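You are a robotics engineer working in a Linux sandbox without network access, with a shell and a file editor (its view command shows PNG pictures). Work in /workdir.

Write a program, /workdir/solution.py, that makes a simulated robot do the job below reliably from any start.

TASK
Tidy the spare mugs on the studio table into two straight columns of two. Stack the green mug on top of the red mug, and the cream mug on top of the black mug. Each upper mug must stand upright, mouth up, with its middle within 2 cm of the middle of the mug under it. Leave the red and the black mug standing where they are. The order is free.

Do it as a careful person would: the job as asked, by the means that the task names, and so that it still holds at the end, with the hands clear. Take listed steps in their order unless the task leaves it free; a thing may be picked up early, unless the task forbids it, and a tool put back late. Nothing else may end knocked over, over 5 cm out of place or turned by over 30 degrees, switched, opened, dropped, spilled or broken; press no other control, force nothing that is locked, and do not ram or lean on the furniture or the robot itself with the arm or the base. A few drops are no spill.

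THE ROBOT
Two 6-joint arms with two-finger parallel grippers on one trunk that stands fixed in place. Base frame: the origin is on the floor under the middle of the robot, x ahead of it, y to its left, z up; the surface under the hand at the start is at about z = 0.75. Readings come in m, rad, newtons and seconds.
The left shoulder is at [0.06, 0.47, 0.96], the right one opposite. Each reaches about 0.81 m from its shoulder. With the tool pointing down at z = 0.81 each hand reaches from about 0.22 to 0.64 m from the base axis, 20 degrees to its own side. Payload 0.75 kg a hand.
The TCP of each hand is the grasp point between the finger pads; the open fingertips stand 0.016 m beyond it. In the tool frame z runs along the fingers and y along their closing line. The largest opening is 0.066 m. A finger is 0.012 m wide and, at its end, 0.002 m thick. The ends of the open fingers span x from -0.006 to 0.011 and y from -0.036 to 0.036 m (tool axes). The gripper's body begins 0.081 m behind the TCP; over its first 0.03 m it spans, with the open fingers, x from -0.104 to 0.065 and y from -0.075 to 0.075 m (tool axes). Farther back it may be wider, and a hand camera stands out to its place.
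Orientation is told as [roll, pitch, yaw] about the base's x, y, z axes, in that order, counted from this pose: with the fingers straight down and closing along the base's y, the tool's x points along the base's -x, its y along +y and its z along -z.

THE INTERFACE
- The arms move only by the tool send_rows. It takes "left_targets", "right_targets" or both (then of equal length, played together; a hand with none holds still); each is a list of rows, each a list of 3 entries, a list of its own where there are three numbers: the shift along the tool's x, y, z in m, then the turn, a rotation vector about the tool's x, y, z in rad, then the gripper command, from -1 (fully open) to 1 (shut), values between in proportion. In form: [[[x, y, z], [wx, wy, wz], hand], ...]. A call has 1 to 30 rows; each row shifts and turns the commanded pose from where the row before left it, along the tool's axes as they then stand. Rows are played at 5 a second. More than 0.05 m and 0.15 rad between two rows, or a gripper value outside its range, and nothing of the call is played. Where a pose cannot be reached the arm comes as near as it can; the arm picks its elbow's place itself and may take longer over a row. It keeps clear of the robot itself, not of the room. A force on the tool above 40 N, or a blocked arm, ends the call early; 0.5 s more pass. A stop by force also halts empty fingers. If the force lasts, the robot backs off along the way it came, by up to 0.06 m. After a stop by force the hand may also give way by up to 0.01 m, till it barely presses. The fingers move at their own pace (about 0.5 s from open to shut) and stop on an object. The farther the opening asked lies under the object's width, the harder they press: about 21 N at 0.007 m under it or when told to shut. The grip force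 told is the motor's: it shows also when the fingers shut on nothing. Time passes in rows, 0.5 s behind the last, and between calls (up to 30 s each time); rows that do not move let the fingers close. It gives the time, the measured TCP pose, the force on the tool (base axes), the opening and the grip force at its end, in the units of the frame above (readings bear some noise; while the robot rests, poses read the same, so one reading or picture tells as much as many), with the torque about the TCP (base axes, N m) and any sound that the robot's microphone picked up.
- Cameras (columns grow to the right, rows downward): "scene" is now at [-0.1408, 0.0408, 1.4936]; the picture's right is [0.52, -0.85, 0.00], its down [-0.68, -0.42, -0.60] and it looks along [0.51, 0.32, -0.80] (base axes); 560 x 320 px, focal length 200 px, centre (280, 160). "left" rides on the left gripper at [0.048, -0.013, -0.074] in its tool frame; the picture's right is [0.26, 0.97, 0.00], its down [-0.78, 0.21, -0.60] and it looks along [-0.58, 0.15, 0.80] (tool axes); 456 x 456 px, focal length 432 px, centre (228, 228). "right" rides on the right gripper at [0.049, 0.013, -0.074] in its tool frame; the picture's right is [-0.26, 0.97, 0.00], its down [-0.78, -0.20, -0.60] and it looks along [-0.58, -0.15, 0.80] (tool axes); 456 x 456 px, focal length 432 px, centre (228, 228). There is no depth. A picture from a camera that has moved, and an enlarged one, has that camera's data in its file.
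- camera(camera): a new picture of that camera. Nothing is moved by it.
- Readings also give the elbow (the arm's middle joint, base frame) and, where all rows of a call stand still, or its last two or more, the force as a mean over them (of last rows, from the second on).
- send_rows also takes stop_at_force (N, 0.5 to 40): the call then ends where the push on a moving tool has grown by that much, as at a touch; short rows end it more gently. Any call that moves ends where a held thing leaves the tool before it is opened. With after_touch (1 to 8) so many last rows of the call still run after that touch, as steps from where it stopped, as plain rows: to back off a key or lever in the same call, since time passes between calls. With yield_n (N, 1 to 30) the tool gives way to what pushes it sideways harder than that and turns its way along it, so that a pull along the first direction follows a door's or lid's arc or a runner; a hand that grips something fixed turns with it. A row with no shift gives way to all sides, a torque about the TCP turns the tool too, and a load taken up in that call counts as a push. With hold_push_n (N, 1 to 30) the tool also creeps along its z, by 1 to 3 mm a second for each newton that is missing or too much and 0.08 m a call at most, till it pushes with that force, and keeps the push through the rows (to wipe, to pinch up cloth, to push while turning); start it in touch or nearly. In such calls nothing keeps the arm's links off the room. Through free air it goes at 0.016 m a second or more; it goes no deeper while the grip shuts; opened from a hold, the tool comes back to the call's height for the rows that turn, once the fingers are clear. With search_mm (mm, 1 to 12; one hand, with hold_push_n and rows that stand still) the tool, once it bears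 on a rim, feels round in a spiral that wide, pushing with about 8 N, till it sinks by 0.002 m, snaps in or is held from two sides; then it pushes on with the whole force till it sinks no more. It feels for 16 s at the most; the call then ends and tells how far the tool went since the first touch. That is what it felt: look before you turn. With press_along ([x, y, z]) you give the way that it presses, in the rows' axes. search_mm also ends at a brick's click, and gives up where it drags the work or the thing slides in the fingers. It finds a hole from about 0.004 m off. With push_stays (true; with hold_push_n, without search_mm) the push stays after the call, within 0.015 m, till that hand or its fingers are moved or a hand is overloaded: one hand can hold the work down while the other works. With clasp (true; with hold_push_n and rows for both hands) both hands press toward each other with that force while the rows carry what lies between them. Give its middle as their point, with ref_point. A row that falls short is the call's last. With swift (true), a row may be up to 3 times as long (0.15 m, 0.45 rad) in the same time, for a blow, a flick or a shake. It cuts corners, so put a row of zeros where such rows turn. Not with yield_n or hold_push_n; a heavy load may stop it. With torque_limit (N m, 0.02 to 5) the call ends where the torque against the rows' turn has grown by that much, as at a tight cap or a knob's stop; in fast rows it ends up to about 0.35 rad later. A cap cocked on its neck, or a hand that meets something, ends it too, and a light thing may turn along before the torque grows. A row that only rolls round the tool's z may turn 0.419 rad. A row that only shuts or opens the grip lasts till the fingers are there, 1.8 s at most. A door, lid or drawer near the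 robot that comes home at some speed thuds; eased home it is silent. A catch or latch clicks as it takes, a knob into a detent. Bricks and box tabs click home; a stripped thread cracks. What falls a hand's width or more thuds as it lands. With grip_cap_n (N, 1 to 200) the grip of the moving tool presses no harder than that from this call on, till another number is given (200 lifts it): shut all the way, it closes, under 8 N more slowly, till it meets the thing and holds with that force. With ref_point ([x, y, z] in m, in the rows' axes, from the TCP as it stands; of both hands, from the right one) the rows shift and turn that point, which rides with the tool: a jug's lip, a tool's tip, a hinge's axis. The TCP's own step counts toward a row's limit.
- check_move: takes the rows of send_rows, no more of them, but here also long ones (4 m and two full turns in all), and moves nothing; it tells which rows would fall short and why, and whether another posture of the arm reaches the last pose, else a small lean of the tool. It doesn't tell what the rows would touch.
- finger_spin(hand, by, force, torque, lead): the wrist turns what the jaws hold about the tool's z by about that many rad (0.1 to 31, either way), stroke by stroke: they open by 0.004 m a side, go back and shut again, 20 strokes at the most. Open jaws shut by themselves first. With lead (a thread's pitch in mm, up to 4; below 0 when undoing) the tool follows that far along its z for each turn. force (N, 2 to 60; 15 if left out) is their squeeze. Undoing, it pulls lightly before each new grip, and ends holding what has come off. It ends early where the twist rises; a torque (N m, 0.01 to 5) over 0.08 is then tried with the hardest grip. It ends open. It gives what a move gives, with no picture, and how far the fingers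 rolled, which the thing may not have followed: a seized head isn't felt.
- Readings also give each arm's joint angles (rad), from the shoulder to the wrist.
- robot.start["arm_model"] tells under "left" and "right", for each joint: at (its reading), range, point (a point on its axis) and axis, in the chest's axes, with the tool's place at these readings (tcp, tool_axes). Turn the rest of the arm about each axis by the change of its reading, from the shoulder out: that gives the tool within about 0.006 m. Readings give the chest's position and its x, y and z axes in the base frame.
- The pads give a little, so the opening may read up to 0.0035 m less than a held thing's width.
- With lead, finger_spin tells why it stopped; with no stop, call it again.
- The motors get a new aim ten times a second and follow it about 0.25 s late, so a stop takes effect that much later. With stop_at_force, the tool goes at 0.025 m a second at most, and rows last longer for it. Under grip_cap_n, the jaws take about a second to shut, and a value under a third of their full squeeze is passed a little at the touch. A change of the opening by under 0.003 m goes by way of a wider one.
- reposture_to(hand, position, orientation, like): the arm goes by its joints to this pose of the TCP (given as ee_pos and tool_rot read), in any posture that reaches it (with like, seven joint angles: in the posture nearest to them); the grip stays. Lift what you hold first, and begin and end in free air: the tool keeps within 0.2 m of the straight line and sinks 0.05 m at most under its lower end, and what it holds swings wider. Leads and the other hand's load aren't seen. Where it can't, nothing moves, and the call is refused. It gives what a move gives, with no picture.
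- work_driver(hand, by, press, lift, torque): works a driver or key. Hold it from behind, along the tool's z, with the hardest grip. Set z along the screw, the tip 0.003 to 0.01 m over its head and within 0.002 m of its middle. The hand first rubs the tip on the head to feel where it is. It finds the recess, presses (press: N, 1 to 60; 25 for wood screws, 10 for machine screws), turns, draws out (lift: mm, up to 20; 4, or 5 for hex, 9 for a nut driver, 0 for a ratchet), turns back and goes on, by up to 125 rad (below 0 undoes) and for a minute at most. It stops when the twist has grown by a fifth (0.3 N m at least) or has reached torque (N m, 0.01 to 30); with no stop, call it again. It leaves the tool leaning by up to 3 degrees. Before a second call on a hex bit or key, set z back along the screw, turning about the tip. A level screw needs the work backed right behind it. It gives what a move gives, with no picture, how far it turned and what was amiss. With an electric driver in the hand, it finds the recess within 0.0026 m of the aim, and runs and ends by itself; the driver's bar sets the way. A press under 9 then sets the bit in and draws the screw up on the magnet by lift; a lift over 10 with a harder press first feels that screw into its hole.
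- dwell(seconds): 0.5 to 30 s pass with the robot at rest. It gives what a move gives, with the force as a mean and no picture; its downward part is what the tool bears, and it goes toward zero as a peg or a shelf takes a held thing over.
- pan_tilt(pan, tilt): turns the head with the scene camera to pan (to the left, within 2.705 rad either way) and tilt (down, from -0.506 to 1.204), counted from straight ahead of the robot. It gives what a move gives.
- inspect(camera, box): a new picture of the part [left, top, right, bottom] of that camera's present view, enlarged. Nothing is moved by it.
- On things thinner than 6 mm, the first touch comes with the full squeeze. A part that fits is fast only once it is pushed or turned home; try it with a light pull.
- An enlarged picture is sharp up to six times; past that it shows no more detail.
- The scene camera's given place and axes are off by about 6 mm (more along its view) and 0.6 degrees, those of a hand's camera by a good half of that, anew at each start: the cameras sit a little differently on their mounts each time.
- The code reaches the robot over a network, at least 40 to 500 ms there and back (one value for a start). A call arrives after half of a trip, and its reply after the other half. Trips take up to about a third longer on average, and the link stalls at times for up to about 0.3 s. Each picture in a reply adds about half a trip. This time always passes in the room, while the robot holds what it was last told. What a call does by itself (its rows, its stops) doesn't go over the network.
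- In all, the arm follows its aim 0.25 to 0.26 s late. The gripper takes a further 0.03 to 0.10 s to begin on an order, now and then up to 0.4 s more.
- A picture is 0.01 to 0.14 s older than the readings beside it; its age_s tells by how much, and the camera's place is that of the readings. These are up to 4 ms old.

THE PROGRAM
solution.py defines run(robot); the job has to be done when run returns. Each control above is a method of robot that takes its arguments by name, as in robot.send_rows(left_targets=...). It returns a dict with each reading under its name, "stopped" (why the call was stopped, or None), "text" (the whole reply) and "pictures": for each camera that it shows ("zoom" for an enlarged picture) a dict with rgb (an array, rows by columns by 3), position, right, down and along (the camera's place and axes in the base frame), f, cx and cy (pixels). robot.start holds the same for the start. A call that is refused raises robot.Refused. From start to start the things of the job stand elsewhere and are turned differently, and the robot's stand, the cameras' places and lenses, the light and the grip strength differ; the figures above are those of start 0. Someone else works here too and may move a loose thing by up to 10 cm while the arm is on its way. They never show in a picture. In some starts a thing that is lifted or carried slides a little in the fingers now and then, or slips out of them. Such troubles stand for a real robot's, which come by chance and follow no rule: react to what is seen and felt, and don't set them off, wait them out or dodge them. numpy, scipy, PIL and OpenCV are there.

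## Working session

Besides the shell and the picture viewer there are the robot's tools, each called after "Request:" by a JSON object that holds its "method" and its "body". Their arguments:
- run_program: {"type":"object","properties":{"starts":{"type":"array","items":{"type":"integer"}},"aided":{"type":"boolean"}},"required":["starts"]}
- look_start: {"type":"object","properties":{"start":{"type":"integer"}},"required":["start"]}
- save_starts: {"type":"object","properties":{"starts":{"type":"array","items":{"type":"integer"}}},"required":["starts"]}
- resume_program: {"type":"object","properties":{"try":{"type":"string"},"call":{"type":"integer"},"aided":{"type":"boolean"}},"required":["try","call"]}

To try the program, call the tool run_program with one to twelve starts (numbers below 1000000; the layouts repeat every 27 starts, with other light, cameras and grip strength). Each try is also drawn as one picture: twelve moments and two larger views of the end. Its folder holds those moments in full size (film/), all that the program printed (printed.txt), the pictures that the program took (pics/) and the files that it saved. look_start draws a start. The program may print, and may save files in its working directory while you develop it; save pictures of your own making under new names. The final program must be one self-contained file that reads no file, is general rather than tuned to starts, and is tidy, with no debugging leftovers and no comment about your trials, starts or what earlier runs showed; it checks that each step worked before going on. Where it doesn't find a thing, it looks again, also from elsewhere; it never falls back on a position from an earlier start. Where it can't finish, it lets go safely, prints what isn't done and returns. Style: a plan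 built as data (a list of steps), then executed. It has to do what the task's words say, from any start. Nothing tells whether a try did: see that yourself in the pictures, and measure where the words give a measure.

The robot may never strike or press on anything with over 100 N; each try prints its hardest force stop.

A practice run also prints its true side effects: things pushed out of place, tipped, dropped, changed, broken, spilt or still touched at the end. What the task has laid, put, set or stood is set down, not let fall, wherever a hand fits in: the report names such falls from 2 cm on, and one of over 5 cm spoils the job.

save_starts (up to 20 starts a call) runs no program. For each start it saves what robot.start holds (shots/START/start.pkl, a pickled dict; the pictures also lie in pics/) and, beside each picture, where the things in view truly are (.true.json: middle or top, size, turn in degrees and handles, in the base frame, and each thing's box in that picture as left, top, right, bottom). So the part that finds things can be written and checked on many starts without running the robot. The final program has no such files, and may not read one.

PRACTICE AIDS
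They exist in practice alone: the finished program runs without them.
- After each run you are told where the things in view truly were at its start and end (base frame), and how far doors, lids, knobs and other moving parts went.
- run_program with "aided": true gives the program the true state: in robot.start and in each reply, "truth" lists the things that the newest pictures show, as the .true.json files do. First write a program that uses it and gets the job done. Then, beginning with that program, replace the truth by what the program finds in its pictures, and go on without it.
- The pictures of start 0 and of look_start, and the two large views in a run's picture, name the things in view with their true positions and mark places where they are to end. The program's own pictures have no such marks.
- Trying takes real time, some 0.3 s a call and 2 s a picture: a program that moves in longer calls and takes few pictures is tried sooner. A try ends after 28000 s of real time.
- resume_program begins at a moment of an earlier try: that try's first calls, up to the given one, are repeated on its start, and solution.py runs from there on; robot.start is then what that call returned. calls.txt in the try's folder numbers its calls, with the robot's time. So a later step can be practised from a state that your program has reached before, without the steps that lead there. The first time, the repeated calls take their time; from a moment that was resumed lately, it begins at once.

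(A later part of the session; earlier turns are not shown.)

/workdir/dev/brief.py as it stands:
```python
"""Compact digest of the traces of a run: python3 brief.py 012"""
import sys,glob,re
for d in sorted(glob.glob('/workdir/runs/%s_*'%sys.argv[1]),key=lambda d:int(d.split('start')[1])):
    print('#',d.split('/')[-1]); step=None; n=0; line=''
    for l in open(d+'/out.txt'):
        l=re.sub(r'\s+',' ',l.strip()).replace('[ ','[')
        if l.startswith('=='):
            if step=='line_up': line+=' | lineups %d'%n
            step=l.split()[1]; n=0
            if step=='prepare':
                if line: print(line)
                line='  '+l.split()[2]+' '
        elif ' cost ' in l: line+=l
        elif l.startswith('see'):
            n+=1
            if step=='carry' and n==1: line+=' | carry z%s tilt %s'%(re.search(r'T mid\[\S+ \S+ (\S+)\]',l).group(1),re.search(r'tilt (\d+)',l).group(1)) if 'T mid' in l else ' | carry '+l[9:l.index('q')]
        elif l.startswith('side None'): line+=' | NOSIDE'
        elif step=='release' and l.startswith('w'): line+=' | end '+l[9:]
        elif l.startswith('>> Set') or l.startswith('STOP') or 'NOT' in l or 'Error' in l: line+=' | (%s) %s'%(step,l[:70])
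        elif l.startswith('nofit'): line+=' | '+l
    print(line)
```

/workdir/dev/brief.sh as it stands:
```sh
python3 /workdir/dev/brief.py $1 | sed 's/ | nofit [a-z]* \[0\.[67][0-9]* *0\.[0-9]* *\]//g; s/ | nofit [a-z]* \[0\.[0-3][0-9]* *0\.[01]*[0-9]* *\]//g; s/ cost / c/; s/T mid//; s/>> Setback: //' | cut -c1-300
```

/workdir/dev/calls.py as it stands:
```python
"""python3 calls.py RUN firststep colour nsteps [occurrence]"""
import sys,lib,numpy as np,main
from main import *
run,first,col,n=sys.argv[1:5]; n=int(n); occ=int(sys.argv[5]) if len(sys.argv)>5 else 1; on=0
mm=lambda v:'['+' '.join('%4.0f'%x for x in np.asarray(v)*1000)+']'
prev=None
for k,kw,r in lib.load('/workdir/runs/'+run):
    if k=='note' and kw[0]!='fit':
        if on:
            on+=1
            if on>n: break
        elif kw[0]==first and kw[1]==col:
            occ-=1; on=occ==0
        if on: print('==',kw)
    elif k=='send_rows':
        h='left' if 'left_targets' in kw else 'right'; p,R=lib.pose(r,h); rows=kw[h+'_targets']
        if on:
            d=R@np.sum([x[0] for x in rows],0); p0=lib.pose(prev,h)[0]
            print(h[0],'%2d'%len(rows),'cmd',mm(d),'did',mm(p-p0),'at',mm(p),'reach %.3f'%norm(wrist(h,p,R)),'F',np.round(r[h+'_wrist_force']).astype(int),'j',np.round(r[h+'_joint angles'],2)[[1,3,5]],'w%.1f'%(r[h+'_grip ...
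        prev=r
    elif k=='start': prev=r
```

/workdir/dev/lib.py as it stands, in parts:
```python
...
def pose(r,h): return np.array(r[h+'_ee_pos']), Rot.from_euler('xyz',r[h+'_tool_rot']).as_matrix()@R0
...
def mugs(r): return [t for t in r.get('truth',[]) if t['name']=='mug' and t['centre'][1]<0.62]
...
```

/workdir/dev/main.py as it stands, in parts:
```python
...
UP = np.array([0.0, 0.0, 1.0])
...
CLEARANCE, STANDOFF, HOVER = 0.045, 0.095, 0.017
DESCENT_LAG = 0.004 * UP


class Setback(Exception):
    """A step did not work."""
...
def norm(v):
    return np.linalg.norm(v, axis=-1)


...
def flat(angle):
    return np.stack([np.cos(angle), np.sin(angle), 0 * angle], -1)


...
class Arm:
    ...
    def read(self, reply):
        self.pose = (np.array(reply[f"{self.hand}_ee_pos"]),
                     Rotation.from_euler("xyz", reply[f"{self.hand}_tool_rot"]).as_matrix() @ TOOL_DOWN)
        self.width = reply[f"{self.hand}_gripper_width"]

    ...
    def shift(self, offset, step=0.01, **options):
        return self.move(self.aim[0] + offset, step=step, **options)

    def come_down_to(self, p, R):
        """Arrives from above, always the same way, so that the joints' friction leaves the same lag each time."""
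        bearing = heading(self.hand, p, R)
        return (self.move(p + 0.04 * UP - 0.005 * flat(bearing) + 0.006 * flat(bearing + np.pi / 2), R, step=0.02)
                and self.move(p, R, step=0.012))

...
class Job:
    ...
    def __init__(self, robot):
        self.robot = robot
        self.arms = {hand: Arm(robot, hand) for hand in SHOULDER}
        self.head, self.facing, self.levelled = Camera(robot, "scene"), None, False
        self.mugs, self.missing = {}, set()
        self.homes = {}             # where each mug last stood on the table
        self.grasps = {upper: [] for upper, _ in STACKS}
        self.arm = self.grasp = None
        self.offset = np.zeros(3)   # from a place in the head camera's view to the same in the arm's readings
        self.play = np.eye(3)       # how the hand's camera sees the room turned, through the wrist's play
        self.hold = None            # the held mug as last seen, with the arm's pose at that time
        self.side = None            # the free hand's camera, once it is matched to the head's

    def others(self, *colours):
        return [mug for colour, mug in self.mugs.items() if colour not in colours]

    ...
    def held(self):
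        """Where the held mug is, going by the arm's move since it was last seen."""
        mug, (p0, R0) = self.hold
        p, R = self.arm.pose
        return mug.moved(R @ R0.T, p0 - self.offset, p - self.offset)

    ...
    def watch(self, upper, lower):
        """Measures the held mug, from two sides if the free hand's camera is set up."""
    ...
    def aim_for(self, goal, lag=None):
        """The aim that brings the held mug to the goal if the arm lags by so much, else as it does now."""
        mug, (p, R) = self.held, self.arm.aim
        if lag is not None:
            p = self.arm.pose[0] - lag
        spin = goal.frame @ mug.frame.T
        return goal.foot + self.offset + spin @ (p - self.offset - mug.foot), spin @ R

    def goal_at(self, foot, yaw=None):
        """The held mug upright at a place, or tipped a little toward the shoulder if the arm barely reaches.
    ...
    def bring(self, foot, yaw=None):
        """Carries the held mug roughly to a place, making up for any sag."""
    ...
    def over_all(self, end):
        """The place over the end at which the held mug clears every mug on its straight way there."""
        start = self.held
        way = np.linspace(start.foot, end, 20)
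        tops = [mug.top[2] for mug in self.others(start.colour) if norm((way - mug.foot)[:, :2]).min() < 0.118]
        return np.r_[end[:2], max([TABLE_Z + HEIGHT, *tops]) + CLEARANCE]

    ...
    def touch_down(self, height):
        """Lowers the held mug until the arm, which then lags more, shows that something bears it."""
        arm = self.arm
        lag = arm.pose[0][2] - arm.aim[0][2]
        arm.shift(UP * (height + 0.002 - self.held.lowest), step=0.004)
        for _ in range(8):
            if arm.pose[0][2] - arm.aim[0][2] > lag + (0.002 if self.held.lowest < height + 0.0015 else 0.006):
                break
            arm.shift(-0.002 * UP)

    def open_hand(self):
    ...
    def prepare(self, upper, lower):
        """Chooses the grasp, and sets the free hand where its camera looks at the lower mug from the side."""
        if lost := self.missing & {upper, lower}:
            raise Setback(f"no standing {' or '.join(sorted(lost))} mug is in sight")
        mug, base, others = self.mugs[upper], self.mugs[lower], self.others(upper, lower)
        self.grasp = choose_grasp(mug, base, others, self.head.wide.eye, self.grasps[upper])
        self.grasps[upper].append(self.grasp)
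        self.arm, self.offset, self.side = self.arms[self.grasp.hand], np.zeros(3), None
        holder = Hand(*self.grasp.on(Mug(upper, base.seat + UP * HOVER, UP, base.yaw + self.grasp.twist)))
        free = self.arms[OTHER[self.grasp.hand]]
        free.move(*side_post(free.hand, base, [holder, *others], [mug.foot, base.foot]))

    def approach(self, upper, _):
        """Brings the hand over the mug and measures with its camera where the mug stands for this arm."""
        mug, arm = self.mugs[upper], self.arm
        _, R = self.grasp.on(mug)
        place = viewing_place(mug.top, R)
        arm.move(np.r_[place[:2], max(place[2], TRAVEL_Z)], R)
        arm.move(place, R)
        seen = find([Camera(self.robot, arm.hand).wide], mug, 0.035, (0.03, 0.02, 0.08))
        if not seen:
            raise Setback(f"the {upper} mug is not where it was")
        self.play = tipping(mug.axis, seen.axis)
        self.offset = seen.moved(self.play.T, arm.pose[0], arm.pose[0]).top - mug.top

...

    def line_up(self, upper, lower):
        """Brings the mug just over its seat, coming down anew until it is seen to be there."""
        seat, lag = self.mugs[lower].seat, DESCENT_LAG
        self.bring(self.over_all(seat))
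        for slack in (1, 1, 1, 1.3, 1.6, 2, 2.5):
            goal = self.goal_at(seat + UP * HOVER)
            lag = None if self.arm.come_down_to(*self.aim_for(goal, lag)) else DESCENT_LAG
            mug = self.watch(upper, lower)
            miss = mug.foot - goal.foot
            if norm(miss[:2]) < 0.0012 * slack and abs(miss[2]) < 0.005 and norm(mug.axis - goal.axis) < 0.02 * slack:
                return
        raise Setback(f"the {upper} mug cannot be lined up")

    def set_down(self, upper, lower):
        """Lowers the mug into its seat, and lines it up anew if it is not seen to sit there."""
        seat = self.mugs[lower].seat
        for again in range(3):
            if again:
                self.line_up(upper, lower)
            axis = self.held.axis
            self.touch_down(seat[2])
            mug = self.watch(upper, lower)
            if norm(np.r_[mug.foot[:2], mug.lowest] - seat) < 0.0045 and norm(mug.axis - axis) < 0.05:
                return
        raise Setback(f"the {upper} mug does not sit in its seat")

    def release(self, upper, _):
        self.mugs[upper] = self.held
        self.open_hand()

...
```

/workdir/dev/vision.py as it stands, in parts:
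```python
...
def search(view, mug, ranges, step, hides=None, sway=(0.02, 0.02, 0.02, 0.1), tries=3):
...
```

Request:
{"method": "run_program", "body": {"starts": [4,51,41,34], "aided": true}}

```text
start 4: the program ran to its end; ended at 185 s after 121 calls; force stops 0; side effects: none; picture: runs/014_start4/film.png
truly, at the start (base frame, m): mug middle [0.412, 0.257, 0.797], turned -90.0 degrees; mug middle [0.391, 0.081, 0.797], turned 32.0 degrees; mug middle [0.41, -0.363, 0.797], turned -90.0 degrees; mug middle [0.266, -0.136, 0.797], turned 153.0 degrees; host boom swivel middle [0.514, -0.187, 0.847], turned to -0.0 degrees (shut 0.0, open 40.0); guest boom swivel middle [0.504, 0.171, 0.847], turned to -0.0 degrees (shut 0.0, open 40.0); binder clip middle [0.51, -0.29, 0.758], turned -70.0 degrees; index card middle [0.53, 0.0, 0.75], its own corners [[0.489, 0.061, 0.75], [0.495, -0.066, 0.75], [0.571, -0.062, 0.75], [0.565, 0.065, 0.75]], 100% lying open; pen middle [0.58, -0.36, 0.755], turned -86.0 degrees; memory card middle [0.496, -0.452, 0.751], turned -98.0 degrees; sticky notes middle [0.53, 0.285, 0.755], turned -84.0 degrees; memory card middle [0.491, -0.497, 0.751], turned -78.0 degrees; host boom arm middle [0.766, -0.205, 0.939], turned to -0.0 degrees (shut 0.0, open 45.0); highlighter middle [0.502, 0.419, 0.758], turned 8.0 degrees
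truly, at the end (base frame, m): mug middle [0.39, 0.082, 0.889], turned 36.0 degrees; mug middle [0.391, 0.081, 0.797], turned 32.0 degrees; mug middle [0.267, -0.135, 0.889], turned 149.0 degrees; mug middle [0.266, -0.136, 0.797], turned 153.0 degrees; guest fader middle [0.34, -0.635, 0.788], slid to 0.06 (shut 0.0, open 0.06); dial middle [0.38, 0.63, 0.798], turned to 0.0 degrees (shut 0.0, open 355.0); guest mute button middle [0.372, -0.635, 0.783], slid to -0.0 (shut 0.0, open 0.002); guest gain knob middle [0.413, -0.635, 0.789], turned to 135.0 degrees (shut 0.0, open 270.0); memory card middle [0.496, -0.452, 0.751], turned -98.0 degrees; highlighter cap middle [0.496, 0.466, 0.759], turned 8.0 degrees; memory card middle [0.491, -0.497, 0.751], turned -78.0 degrees; highlighter middle [0.502, 0.419, 0.758], turned 8.0 degrees; kitchen timer middle [0.38, 0.63, 0.767], turned -80.0 degrees; host fader middle [0.34, -0.685, 0.788], slid to 0.06 (shut 0.0, open 0.06); sponge middle [0.51, 0.55, 0.766]; host gain knob middle [0.413, -0.685, 0.789], turned to 135.0 degrees (shut 0.0, open 270.0)
truly, parts that move: host boom swivel turns from 0 (shut) to 40 (open) degrees: -0 at the start, -0 to -0 on the way, -0 at the end; guest boom swivel turns from 0 (shut) to 40 (open) degrees: -0 at the start, -0 to -0 on the way, -0 at the end; host boom arm turns from 0 (shut) to 45 (open) degrees: -0 at the start, -0 to -0 on the way, -0 at the end; dial turns from 0 (shut) to 355 (open) degrees: 0 at the start, 0 to 0 on the way, 0 at the end; host fader slides from 0 (shut) to 60 (open) mm: 60 at the start, 60 to 60 on the way, 60 at the end; guest gain knob turns from 0 (shut) to 270 (open) degrees: 135 at the start, 135 to 135 on the way, 135 at the end; host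 gain knob turns from 0 (shut) to 270 (open) degrees: 135 at the start, 135 to 135 on the way, 135 at the end; guest boom arm turns from 0 (shut) to 45 (open) degrees: -0 at the start, -0 to -0 on the way, -0 at the end
Setback: the cream mug is no longer at the fingers.
green on red: done
cream on black: done

start 51: the program ran to its end; ended at 122 s after 99 calls; force stops 0; side effects: none; picture: runs/014_start51/film.png
truly, at the start (base frame, m): mug middle [0.445, 0.281, 0.797], turned -90.0 degrees; mug middle [0.454, 0.143, 0.797], turned -26.0 degrees; mug middle [0.388, -0.16, 0.797], turned -90.0 degrees; mug middle [0.43, 0.004, 0.797], turned -177.0 degrees; guest boom swivel middle [0.604, 0.221, 0.847], turned to -0.0 degrees (shut 0.0, open 40.0); host boom swivel middle [0.614, -0.137, 0.847], turned to -0.0 degrees (shut 0.0, open 40.0)
truly, at the end (base frame, m): mug middle [0.452, 0.139, 0.889], turned -41.0 degrees; mug middle [0.454, 0.143, 0.797], turned -27.0 degrees; mug middle [0.432, -0.004, 0.888], turned -151.0 degrees; mug middle [0.43, 0.004, 0.797], turned -177.0 degrees; guest fader middle [0.44, -0.585, 0.788], slid to 0.06 (shut 0.0, open 0.06); guest mute button middle [0.472, -0.585, 0.783], slid to -0.0 (shut 0.0, open 0.002); host fader middle [0.44, -0.635, 0.788], slid to 0.06 (shut 0.0, open 0.06); guest gain knob middle [0.513, -0.585, 0.789], turned to 135.0 degrees (shut 0.0, open 270.0); host mute button middle [0.472, -0.635, 0.783], slid to -0.0 (shut 0.0, open 0.002); music fader middle [0.38, -0.685, 0.788], slid to 0.0 (shut 0.0, open 0.06); host gain knob middle [0.513, -0.635, 0.789], turned to 135.0 degrees (shut 0.0, open 270.0); dial middle [0.48, 0.68, 0.798], turned to 0.0 degrees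 (shut 0.0, open 355.0); jingle button middle [0.472, -0.685, 0.783], slid to -0.0 (shut 0.0, open 0.002); record button middle [0.383, -0.735, 0.783], slid to -0.0 (shut 0.0, open 0.002); memory card middle [0.591, -0.447, 0.751], turned -78.0 degrees; memory card middle [0.596, -0.402, 0.751], turned -98.0 degrees
truly, parts that move: guest boom swivel turns from 0 (shut) to 40 (open) degrees: -0 at the start, -0 to -0 on the way, -0 at the end; host boom swivel turns from 0 (shut) to 40 (open) degrees: -0 at the start, -0 to -0 on the way, -0 at the end; dial turns from 0 (shut) to 355 (open) degrees: 0 at the start, 0 to 0 on the way, 0 at the end; guest fader slides from 0 (shut) to 60 (open) mm: 60 at the start, 60 to 60 on the way, 60 at the end; guest mute button slides from 0 (shut) to 2 (open) mm: -0 at the start, -0 to -0 on the way, -0 at the end; host fader slides from 0 (shut) to 60 (open) mm: 60 at the start, 60 to 60 on the way, 60 at the end; guest gain knob turns from 0 (shut) to 270 (open) degrees: 135 at the start, 135 to 135 on the way, 135 at the end; host mute button slides from 0 (shut) to 2 (open) mm: -0 at the start, -0 to -0 on the way, -0 at the end
green on red: done
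cream on black: done

start 41: the program ran to its end; ended at 207 s after 145 calls; force stops 0; side effects: none; picture: runs/014_start41/film.png
truly, at the start (base frame, m): mug middle [0.289, 0.208, 0.797], turned -90.0 degrees; mug middle [0.339, -0.042, 0.797], turned 161.0 degrees; mug middle [0.231, -0.255, 0.797], turned -90.0 degrees; mug middle [0.345, -0.191, 0.797], turned -110.0 degrees; guest boom swivel middle [0.454, 0.121, 0.847], turned to -0.0 degrees (shut 0.0, open 40.0); sticky notes middle [0.48, 0.235, 0.755], turned -84.0 degrees; index card middle [0.48, -0.05, 0.75], its own corners [[0.439, 0.011, 0.75], [0.445, -0.115, 0.75], [0.521, -0.111, 0.75], [0.515, 0.015, 0.75]], 100% lying open; host boom swivel middle [0.464, -0.237, 0.847], turned to -0.0 degrees (shut 0.0, open 40.0); guest boom arm middle [0.71, 0.166, 0.948], turned to -0.0 degrees (shut 0.0, open 45.0); highlighter middle [0.452, 0.369, 0.758], turned 8.0 degrees; marker pen middle [0.51, 0.36, 0.758], turned -5.0 degrees; highlighter cap middle [0.446, 0.416, 0.759], turned 8.0 degrees; marker pen cap middle [0.515, 0.407, 0.759], turned -5.0 degrees; binder clip middle [0.46, -0.34, 0.758], turned -70.0 degrees
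truly, at the end (base frame, m): mug middle [0.338, -0.052, 0.889], turned 167.0 degrees; mug middle [0.338, -0.052, 0.797], turned 166.0 degrees; mug middle [0.342, -0.189, 0.889], turned -122.0 degrees; mug middle [0.345, -0.191, 0.797], turned -110.0 degrees; dial middle [0.33, 0.58, 0.798], turned to 0.0 degrees (shut 0.0, open 355.0); host boom swivel middle [0.464, -0.237, 0.847], turned to -0.0 degrees (shut 0.0, open 40.0); kitchen timer middle [0.33, 0.58, 0.767], turned -80.0 degrees; highlighter cap middle [0.446, 0.416, 0.759], turned 8.0 degrees; sponge middle [0.46, 0.5, 0.766]; memory card middle [0.446, -0.502, 0.751], turned -98.0 degrees; binder clip middle [0.46, -0.34, 0.758], turned -70.0 degrees; highlighter middle [0.452, 0.369, 0.758], turned 8.0 degrees; memory card middle [0.441, -0.547, 0.751], turned -78.0 degrees; marker pen cap middle [0.515, 0.407, 0.759], turned -5.0 degrees; guest gain knob middle [0.363, -0.685, 0.789], turned to 135.0 degrees (shut 0.0, open 270.0); guest fader middle [0.29, -0.685, 0.788], slid to 0.06 (shut 0.0, open 0.06)
truly, parts that move: guest boom swivel turns from 0 (shut) to 40 (open) degrees: -0 at the start, -0 to -0 on the way, -0 at the end; host boom swivel turns from 0 (shut) to 40 (open) degrees: -0 at the start, -0 to -0 on the way, -0 at the end; guest boom arm turns from 0 (shut) to 45 (open) degrees: -0 at the start, -0 to -0 on the way, -0 at the end; dial turns from 0 (shut) to 355 (open) degrees: 0 at the start, 0 to 0 on the way, 0 at the end; guest gain knob turns from 0 (shut) to 270 (open) degrees: 135 at the start, 135 to 135 on the way, 135 at the end; guest fader slides from 0 (shut) to 60 (open) mm: 60 at the start, 60 to 60 on the way, 60 at the end; host boom arm turns from 0 (shut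) to 45 (open) degrees: -0 at the start, -0 to -0 on the way, -0 at the end; host gain knob turns from 0 (shut) to 270 (open) degrees: 135 at the start, 135 to 135 on the way, 135 at the end
Setback: the green mug does not stand straight on the red one.
Setback: the green mug is not where it was.
green on red: done
cream on black: done

start 34: the program ran to its end; ended at 179 s after 142 calls; force stops 0; side effects: none; picture: runs/014_start34/film.png
truly, at the start (base frame, m): mug middle [0.417, 0.252, 0.797], turned -90.0 degrees; mug middle [0.28, 0.187, 0.797], turned 164.0 degrees; mug middle [0.289, -0.219, 0.797], turned -90.0 degrees; mug middle [0.439, 0.027, 0.797], turned -15.0 degrees; guest boom swivel middle [0.554, 0.271, 0.847], turned to -0.0 degrees (shut 0.0, open 40.0); host boom swivel middle [0.564, -0.087, 0.847], turned to -0.0 degrees (shut 0.0, open 40.0); sticky notes middle [0.58, 0.385, 0.755], turned -84.0 degrees; highlighter middle [0.552, 0.519, 0.758], turned 8.0 degrees; index card middle [0.58, 0.1, 0.75], its own corners [[0.539, 0.161, 0.75], [0.545, 0.035, 0.75], [0.621, 0.039, 0.75], [0.615, 0.165, 0.75]], 100% lying open; marker pen middle [0.61, 0.51, 0.758], turned -5.0 degrees; guest boom arm middle [0.81, 0.316, 0.948], turned to -0.0 degrees (shut 0.0, open 45.0); highlighter cap middle [0.546, 0.566, 0.759], turned 8.0 degrees; binder clip middle [0.56, -0.19, 0.758], turned -70.0 degrees
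truly, at the end (base frame, m): mug middle [0.28, 0.189, 0.889], turned 162.0 degrees; mug middle [0.281, 0.189, 0.797], turned 162.0 degrees; mug middle [0.439, 0.025, 0.889], turned -21.0 degrees; mug middle [0.439, 0.027, 0.797], turned -15.0 degrees; guest fader middle [0.39, -0.535, 0.788], slid to 0.06 (shut 0.0, open 0.06); guest mute button middle [0.422, -0.535, 0.783], slid to -0.0 (shut 0.0, open 0.002); host fader middle [0.39, -0.585, 0.788], slid to 0.06 (shut 0.0, open 0.06); guest gain knob middle [0.463, -0.535, 0.789], turned to 135.0 degrees (shut 0.0, open 270.0); host mute button middle [0.422, -0.585, 0.783], slid to -0.0 (shut 0.0, open 0.002); music fader middle [0.33, -0.635, 0.788], slid to 0.0 (shut 0.0, open 0.06); host gain knob middle [0.463, -0.585, 0.789], turned to 135.0 degrees (shut 0.0, open 270.0); jingle button middle [0.422, -0.635, 0.783], slid to -0.0 (shut 0.0, open 0.002); guest boom swivel middle [0.554, 0.271, 0.847], turned to -0.0 degrees (shut 0.0, open 40.0); headphone volume knob middle [0.4, -0.7, 0.789], turned to 135.0 degrees (shut 0.0, open 270.0); highlighter middle [0.552, 0.519, 0.758], turned 8.0 degrees; memory card middle [0.541, -0.397, 0.751], turned -78.0 degrees
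truly, parts that move: guest boom swivel turns from 0 (shut) to 40 (open) degrees: -0 at the start, -0 to -0 on the way, -0 at the end; host boom swivel turns from 0 (shut) to 40 (open) degrees: -0 at the start, -0 to -0 on the way, -0 at the end; guest boom arm turns from 0 (shut) to 45 (open) degrees: -0 at the start, -0 to -0 on the way, -0 at the end; dial turns from 0 (shut) to 355 (open) degrees: 0 at the start, 0 to 0 on the way, 0 at the end; music fader slides from 0 (shut) to 60 (open) mm: 0 at the start, 0 to 0 on the way, 0 at the end; headphone volume knob turns from 0 (shut) to 270 (open) degrees: 135 at the start, 135 to 135 on the way, 135 at the end; guest fader slides from 0 (shut) to 60 (open) mm: 60 at the start, 60 to 60 on the way, 60 at the end; guest mute button slides from 0 (shut) to 2 (open) mm: -0 at the start, -0 to -0 on the way, -0 at the end
Setback: the green mug does not stand straight on the red one.
green on red: done
cream on black: done
```

```bash
/workdir/dev/brief.sh 014
```

```text
# 014_start4
  green left c1.3 spot -90 lean 0 twist 0 | carry z61.5 tilt 7 | lineups 4 | end [-0.3 -0.1 0.5] tilt 1
  cream right c0.3 spot -100 lean 0 twist 0 | (grip) the cream mug is no longer at the fingers.
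  cream right c0.6 spot -100 lean 0 twist 0 | carry z62.5 tilt 8 | lineups 2 | end [0.4 -0.1 0.5] tilt 0
# 014_start34
  green left c0.1 spot -90 lean 0 twist 0 | carry z63.5 tilt 7 | lineups 2 | end [-1.1 0.7 -1.5] tilt 6 | (verify) the green mug does not stand straight on the red one.
  cream right c4.3 spot -150 lean -15 twist 0 | carry z55.5 tilt 2 | lineups 1 | end [0.6 -0.1 0.5] tilt 2
  green left c0.1 spot 150 lean 0 twist 0 | carry z42.5 tilt 2 | lineups 4 | end [-1.0 0.0 0.5] tilt 1
# 014_start41
  green left c2.2 spot -90 lean 10 twist 0 | carry z58.5 tilt 4 | lineups 3 | end [-1.1 -0.3 -1.5] tilt 6 | (verify) the green mug does not stand straight on the red one.
  cream right c0.9 spot 160 lean 0 twist -10 | carry z56.5 tilt 3 | lineups 2 | end [0.5 0.3 0.5] tilt 1
  green right c0.2 spot 150 lean 0 twist 0 | nofit green [0.54 0.57] | (approach) the green mug is not where it was.
  green right c0.6 spot 150 lean 0 twist 0 | carry z39.5 tilt 2 | lineups 1 | end [0.1 0.3 0.5] tilt 0
# 014_start51
  green left c1.6 spot 160 lean 0 twist -10 | carry z53.5 tilt 1 | lineups 1 | end [0.6 -0.2 0.5] tilt 2
  cream right c6.3 spot 70 lean -15 twist 20 | carry z70.5 tilt 5 | lineups 4 | end [-0.3 0.1 -0.5] tilt 3
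```

```bash
cd /workdir; for k in 34 41; do sed -n '/line_up green/,/Setback/p' runs/014_start$k/out.txt | grep -v "nofit\|survey cream" | head -10 | cut -c1-185; done; grep "survey green" runs/014_start41/out.txt | cut -c1-140; grep "release green" -B2 -A2 runs/012_start7/out.txt | cut -c1-185; cd dev; python3 calls.py 014_start34 set_down green 2 | cut -c1-150;  python3 calls.py 014_start41 set_down green 2 | cut -c1-150
```

```text
== line_up green red t=39
   see foot [   3.4    1.7   13.8] ax [-1.8  1.2] q0.86 mid [   1.9    2.7   13.8] T mid[   1.8    2.4   13.5] tilt 2 lag [   1.6    0.7    2.2] F [ 2. -1.  4.] r0.363
   see foot [   0.7    0.3   15.1] ax [-0.7  0.3] q0.85 mid [   0.1    0.6   15.1] T mid[   0.0    0.0   15.5] tilt 1 lag [   1.4    1.1    2.8] F [2. 0. 4.] r0.372
== set_down green red t=48
   see foot [   1.7   -1.1   -0.0] ax [-0.8  0.7] q0.86 mid [   1.1   -0.5   -0.0] T mid[   0.9   -1.3   -0.5] tilt 1 lag [   3.1    0.1    6.0] F [ 3. -2. 15.] r0.366
== release green red t=53
   w 0.0397 T mid[  -1.1    0.7   -1.5] tilt 6
== verify green red t=56
   survey green [   1.9   -1.4    1.2] tilt 5.4 yaws 162 163 T mid[  -1.1    0.7   -1.5] tilt 6 163.0 164.0
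>> Setback: the green mug does not stand straight on the red one.
== line_up green red t=40
   see foot [   3.8   -0.4   17.8] ax [-0.9  0.4] q0.82 mid [   3.0   -0.1   17.8] T mid[   3.0    0.0   17.5] tilt 1 lag [   1.6   -0.5    4.8] F [ 4. -6.  4.] r0.572
   see foot [  -1.8    1.2   15.8] ax [0.3 0. ] q0.83 mid [  -1.5    1.2   15.8] T mid[  -1.0    1.0   16.5] tilt 0 lag [   0.5    1.0    3.4] F [ 5. -8.  4.] r0.572
   see foot [   0.6   -1.0   18.7] ax [-0.3  0.2] q0.81 mid [   0.4   -0.8   18.7] T mid[   1.0   -1.0   18.5] tilt 0 lag [   0.8    0.3    5.4] F [ 4. -5.  4.] r0.573
== set_down green red t=56
   see foot [   1.7   -2.0    0.1] ax [-0.5  0.6] q0.85 mid [   1.3   -1.5    0.1] T mid[   0.0   -1.0   -0.5] tilt 1 lag [   1.7   -0.5    8.8] F [  9. -18.  14.] r0.568
== release green red t=61
   w 0.0402 T mid[  -1.1   -0.3   -1.5] tilt 6
== verify green red t=65
   survey green [   3.3   -1.4    0.5] tilt 6.1 yaws 160 160 T mid[  -1.1   -0.3   -1.5] tilt 6 160.0 161.0
   survey green [ -66.1  274.0  -91.5] tilt 0.0 yaws -88 160 T mid[ -67.8  274.9  -91.5] tilt 0 -90.0 161.0
   survey green [   3.3   -1.4    0.5] tilt 6.1 yaws 160 160 T mid[  -1.1   -0.3   -1.5] tilt 6 160.0 161.0
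   survey green [   2.9   -1.4    1.1] tilt 6.2 yaws 160 160 T mid[  -1.1   -0.3   -1.5] tilt 6 160.0 161.0
   survey green [   3.6   -1.5    0.5] tilt 6.3 yaws 160 160 T mid[  -1.1   -0.3   -1.5] tilt 6 160.0 161.0
   survey green [   3.6   -1.4    0.5] tilt 6.3 yaws 160 160 T mid[  -1.1   -0.3   -1.5] tilt 6 160.0 161.0
   survey green [   0.1    0.3    0.0] tilt 0.2 yaws 168 160 T mid[   0.1    0.3    0.5] tilt 0 167.0 166.0
== set_down green red t=54
   see foot [   0.2   -1.6    0.2] ax [-0.1  0. ] q0.88 mid [   0.1   -1.5    0.2] T mid[   0.1   -0.5   -0.5] tilt 0 lag [   1.8   -0.5    5.4] F [0. 0. 6.]
== release green red t=58
   w 0.0300 T mid[  -0.9    0.5   -0.5] tilt 3
== verify green red t=61
== ('set_down', 'green', 'red')
l  7 cmd [   0   -0  -13] did [   1   -0  -14] at [ 304  212  913] reach 0.367 F [ 2 -1  3] j [0.04 2.04 0.96] w3.6 
l  1 cmd [   0   -0   -2] did [  -0   -0   -1] at [ 304  211  912] reach 0.367 F [0 0 5] j [0.04 2.04 0.95] w3.6 
l  1 cmd [   0   -0   -2] did [   0   -0   -0] at [ 304  211  911] reach 0.366 F [0 0 8] j [0.04 2.04 0.95] w3.6 
l  1 cmd [   0   -0   -2] did [   1    0   -0] at [ 305  211  911] reach 0.366 F [ 3 -2 15] j [0.04 2.04 0.95] w3.6 
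== ('release', 'green', 'red')
l  1 cmd [   0    0    0] did [  -0    0   -2] at [ 305  211  909] reach 0.366 F [0 0 5] j [0.05 2.04 0.94] w39.7 
l  8 cmd [   1   -1   70] did [  -4    2   56] at [ 301  213  965] reach 0.395 F [ 1  0 -9] j [-0.02  1.92  1.17] w39.7 
== ('set_down', 'green', 'red')
l  8 cmd [   0   -0  -16] did [   0   -1  -18] at [ 367  -22  915] reach 0.569 F [ 2 -2  3] j [0.76 0.89 1.33] w5.4 
l  1 cmd [   0   -0   -2] did [   0   -0   -1] at [ 368  -23  914] reach 0.569 F [ 5 -7  7] j [0.76 0.9  1.33] w5.4 
l  1 cmd [   0   -0   -2] did [   0    0   -0] at [ 368  -23  914] reach 0.569 F [ 11 -18  14] j [0.76 0.9  1.32] w5.4 
l  1 cmd [   0   -0   -2] did [   0    0   -0] at [ 368  -23  914] reach 0.568 F [  9 -18  14] j [0.76 0.91 1.31] w5.4 
== ('release', 'green', 'red')
l  1 cmd [   0    0    0] did [  -1    0   -2] at [ 368  -22  912] reach 0.568 F [-2  3  2] j [0.76 0.91 1.31] w40.2 
l  8 cmd [  -1    1   70] did [  -3    4   56] at [ 365  -18  968] reach 0.585 F [-11  18  -8] j [0.76 0.72 1.52] w40.2 
```

```bash
cd /workdir/dev; python3 - <<'E'
s=open('main.py').read()
def rep(a,b,n=1):
    global s
    assert s.count(a)==n,(s.count(a),a)
    s=s.replace(a,b)
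rep("DESCENT_LAG = 0.004 * UP\n","""DESCENT_LAG = 0.004 * UP
# A mug that is set down a little toward its handle is not tipped into the mouth below by the handle's weight.
TOWARD_HANDLE = 0.0007
""")
rep('''        for _ in range(8):
            if arm.pose[0][2] - arm.aim[0][2] > lag + (0.002 if self.held.lowest < height + 0.0015 else 0.006):
                break
            arm.shift(-0.002 * UP)
''','''        for _ in range(10):
            if arm.pose[0][2] - arm.aim[0][2] > lag + (0.0012 if self.held.lowest < height + 0.002 else 0.004):
                break
            arm.shift(-0.0015 * UP)
''')
rep('''        self.side = None            # the free hand's camera, once it is matched to the head's
''','''        self.side = None            # the free hand's camera, once it is matched to the head's
        self.goal = None            # the pose from which the held mug is set down
        self.drift = np.zeros(3)    # how far it strays sideways as it is set down
''')
rep("        self.arm, self.offset, self.side = self.arms[self.grasp.hand], np.zeros(3), None\n",
    "        self.arm, self.side, self.drift = self.arms[self.grasp.hand], None, np.zeros(3)\n")
rep("mug, 0.035, (0.03, 0.02, 0.08))","mug, 0.04, (0.03, 0.02, 0.08), support=0.45)")
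i=s.index("    def line_up("); j=s.index("    def release(")
s=s[:i]+'''    def line_up(self, upper, lower):
        """Brings the mug just over its seat, coming down anew until it is seen to be there."""
        seat, lag = self.mugs[lower].seat, DESCENT_LAG
        self.bring(self.over_all(seat))
        for slack in (1, 1, 1, 1.3, 1.6, 2, 2.5):
            goal = self.goal = self.goal_at(seat + UP * HOVER + TOWARD_HANDLE * flat(self.held.yaw) - self.drift)
            lag = None if self.arm.come_down_to(*self.aim_for(goal, lag)) else DESCENT_LAG
            mug = self.watch(upper, lower)
            miss = mug.foot - goal.foot
            if norm(miss[:2]) < 0.001 * slack and abs(miss[2]) < 0.005 and norm(mug.axis - goal.axis) < 0.02 * slack:
                return
        raise Setback(f"the {upper} mug cannot be lined up")

    def set_down(self, upper, lower):
        """Lowers the mug into its seat, and lifts it off for another go if it is not seen to sit there."""
        for slack in (1, 1.3, 1.8, 2.5):
            if slack > 1:
                for step in (self.lift, self.sight_seat, self.line_up):
                    step(upper, lower)
            start, height = self.held, self.mugs[lower].seat[2]
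            self.touch_down(height)
            mug = self.watch(upper, lower)
            if (norm((mug.foot - self.goal.foot - self.drift)[:2]) < 0.0016 * slack and abs(mug.lowest - height) < 0.0035
                    and norm(mug.axis - self.goal.axis) < 0.035 * slack):
                return
            self.drift = np.clip(0.7 * (mug.foot - start.foot), -0.0015, 0.0015) * [1, 1, 0]
        raise Setback(f"the {upper} mug does not sit in its seat")

'''+s[j:]
open('main.py','w').write(s)
t=open('brief.py').read()
t=t.replace("            n+=1\n","            n+=1\n            if step=='set_down' and float(re.search(r'foot \\[\\S+ \\S+ (\\S+)\\]',l).group(1))<8: line+=' | seat '+l[9:l.index(' ax')]\n")
open('brief.py','w').write(t)
E
```

```text
(no output)
```

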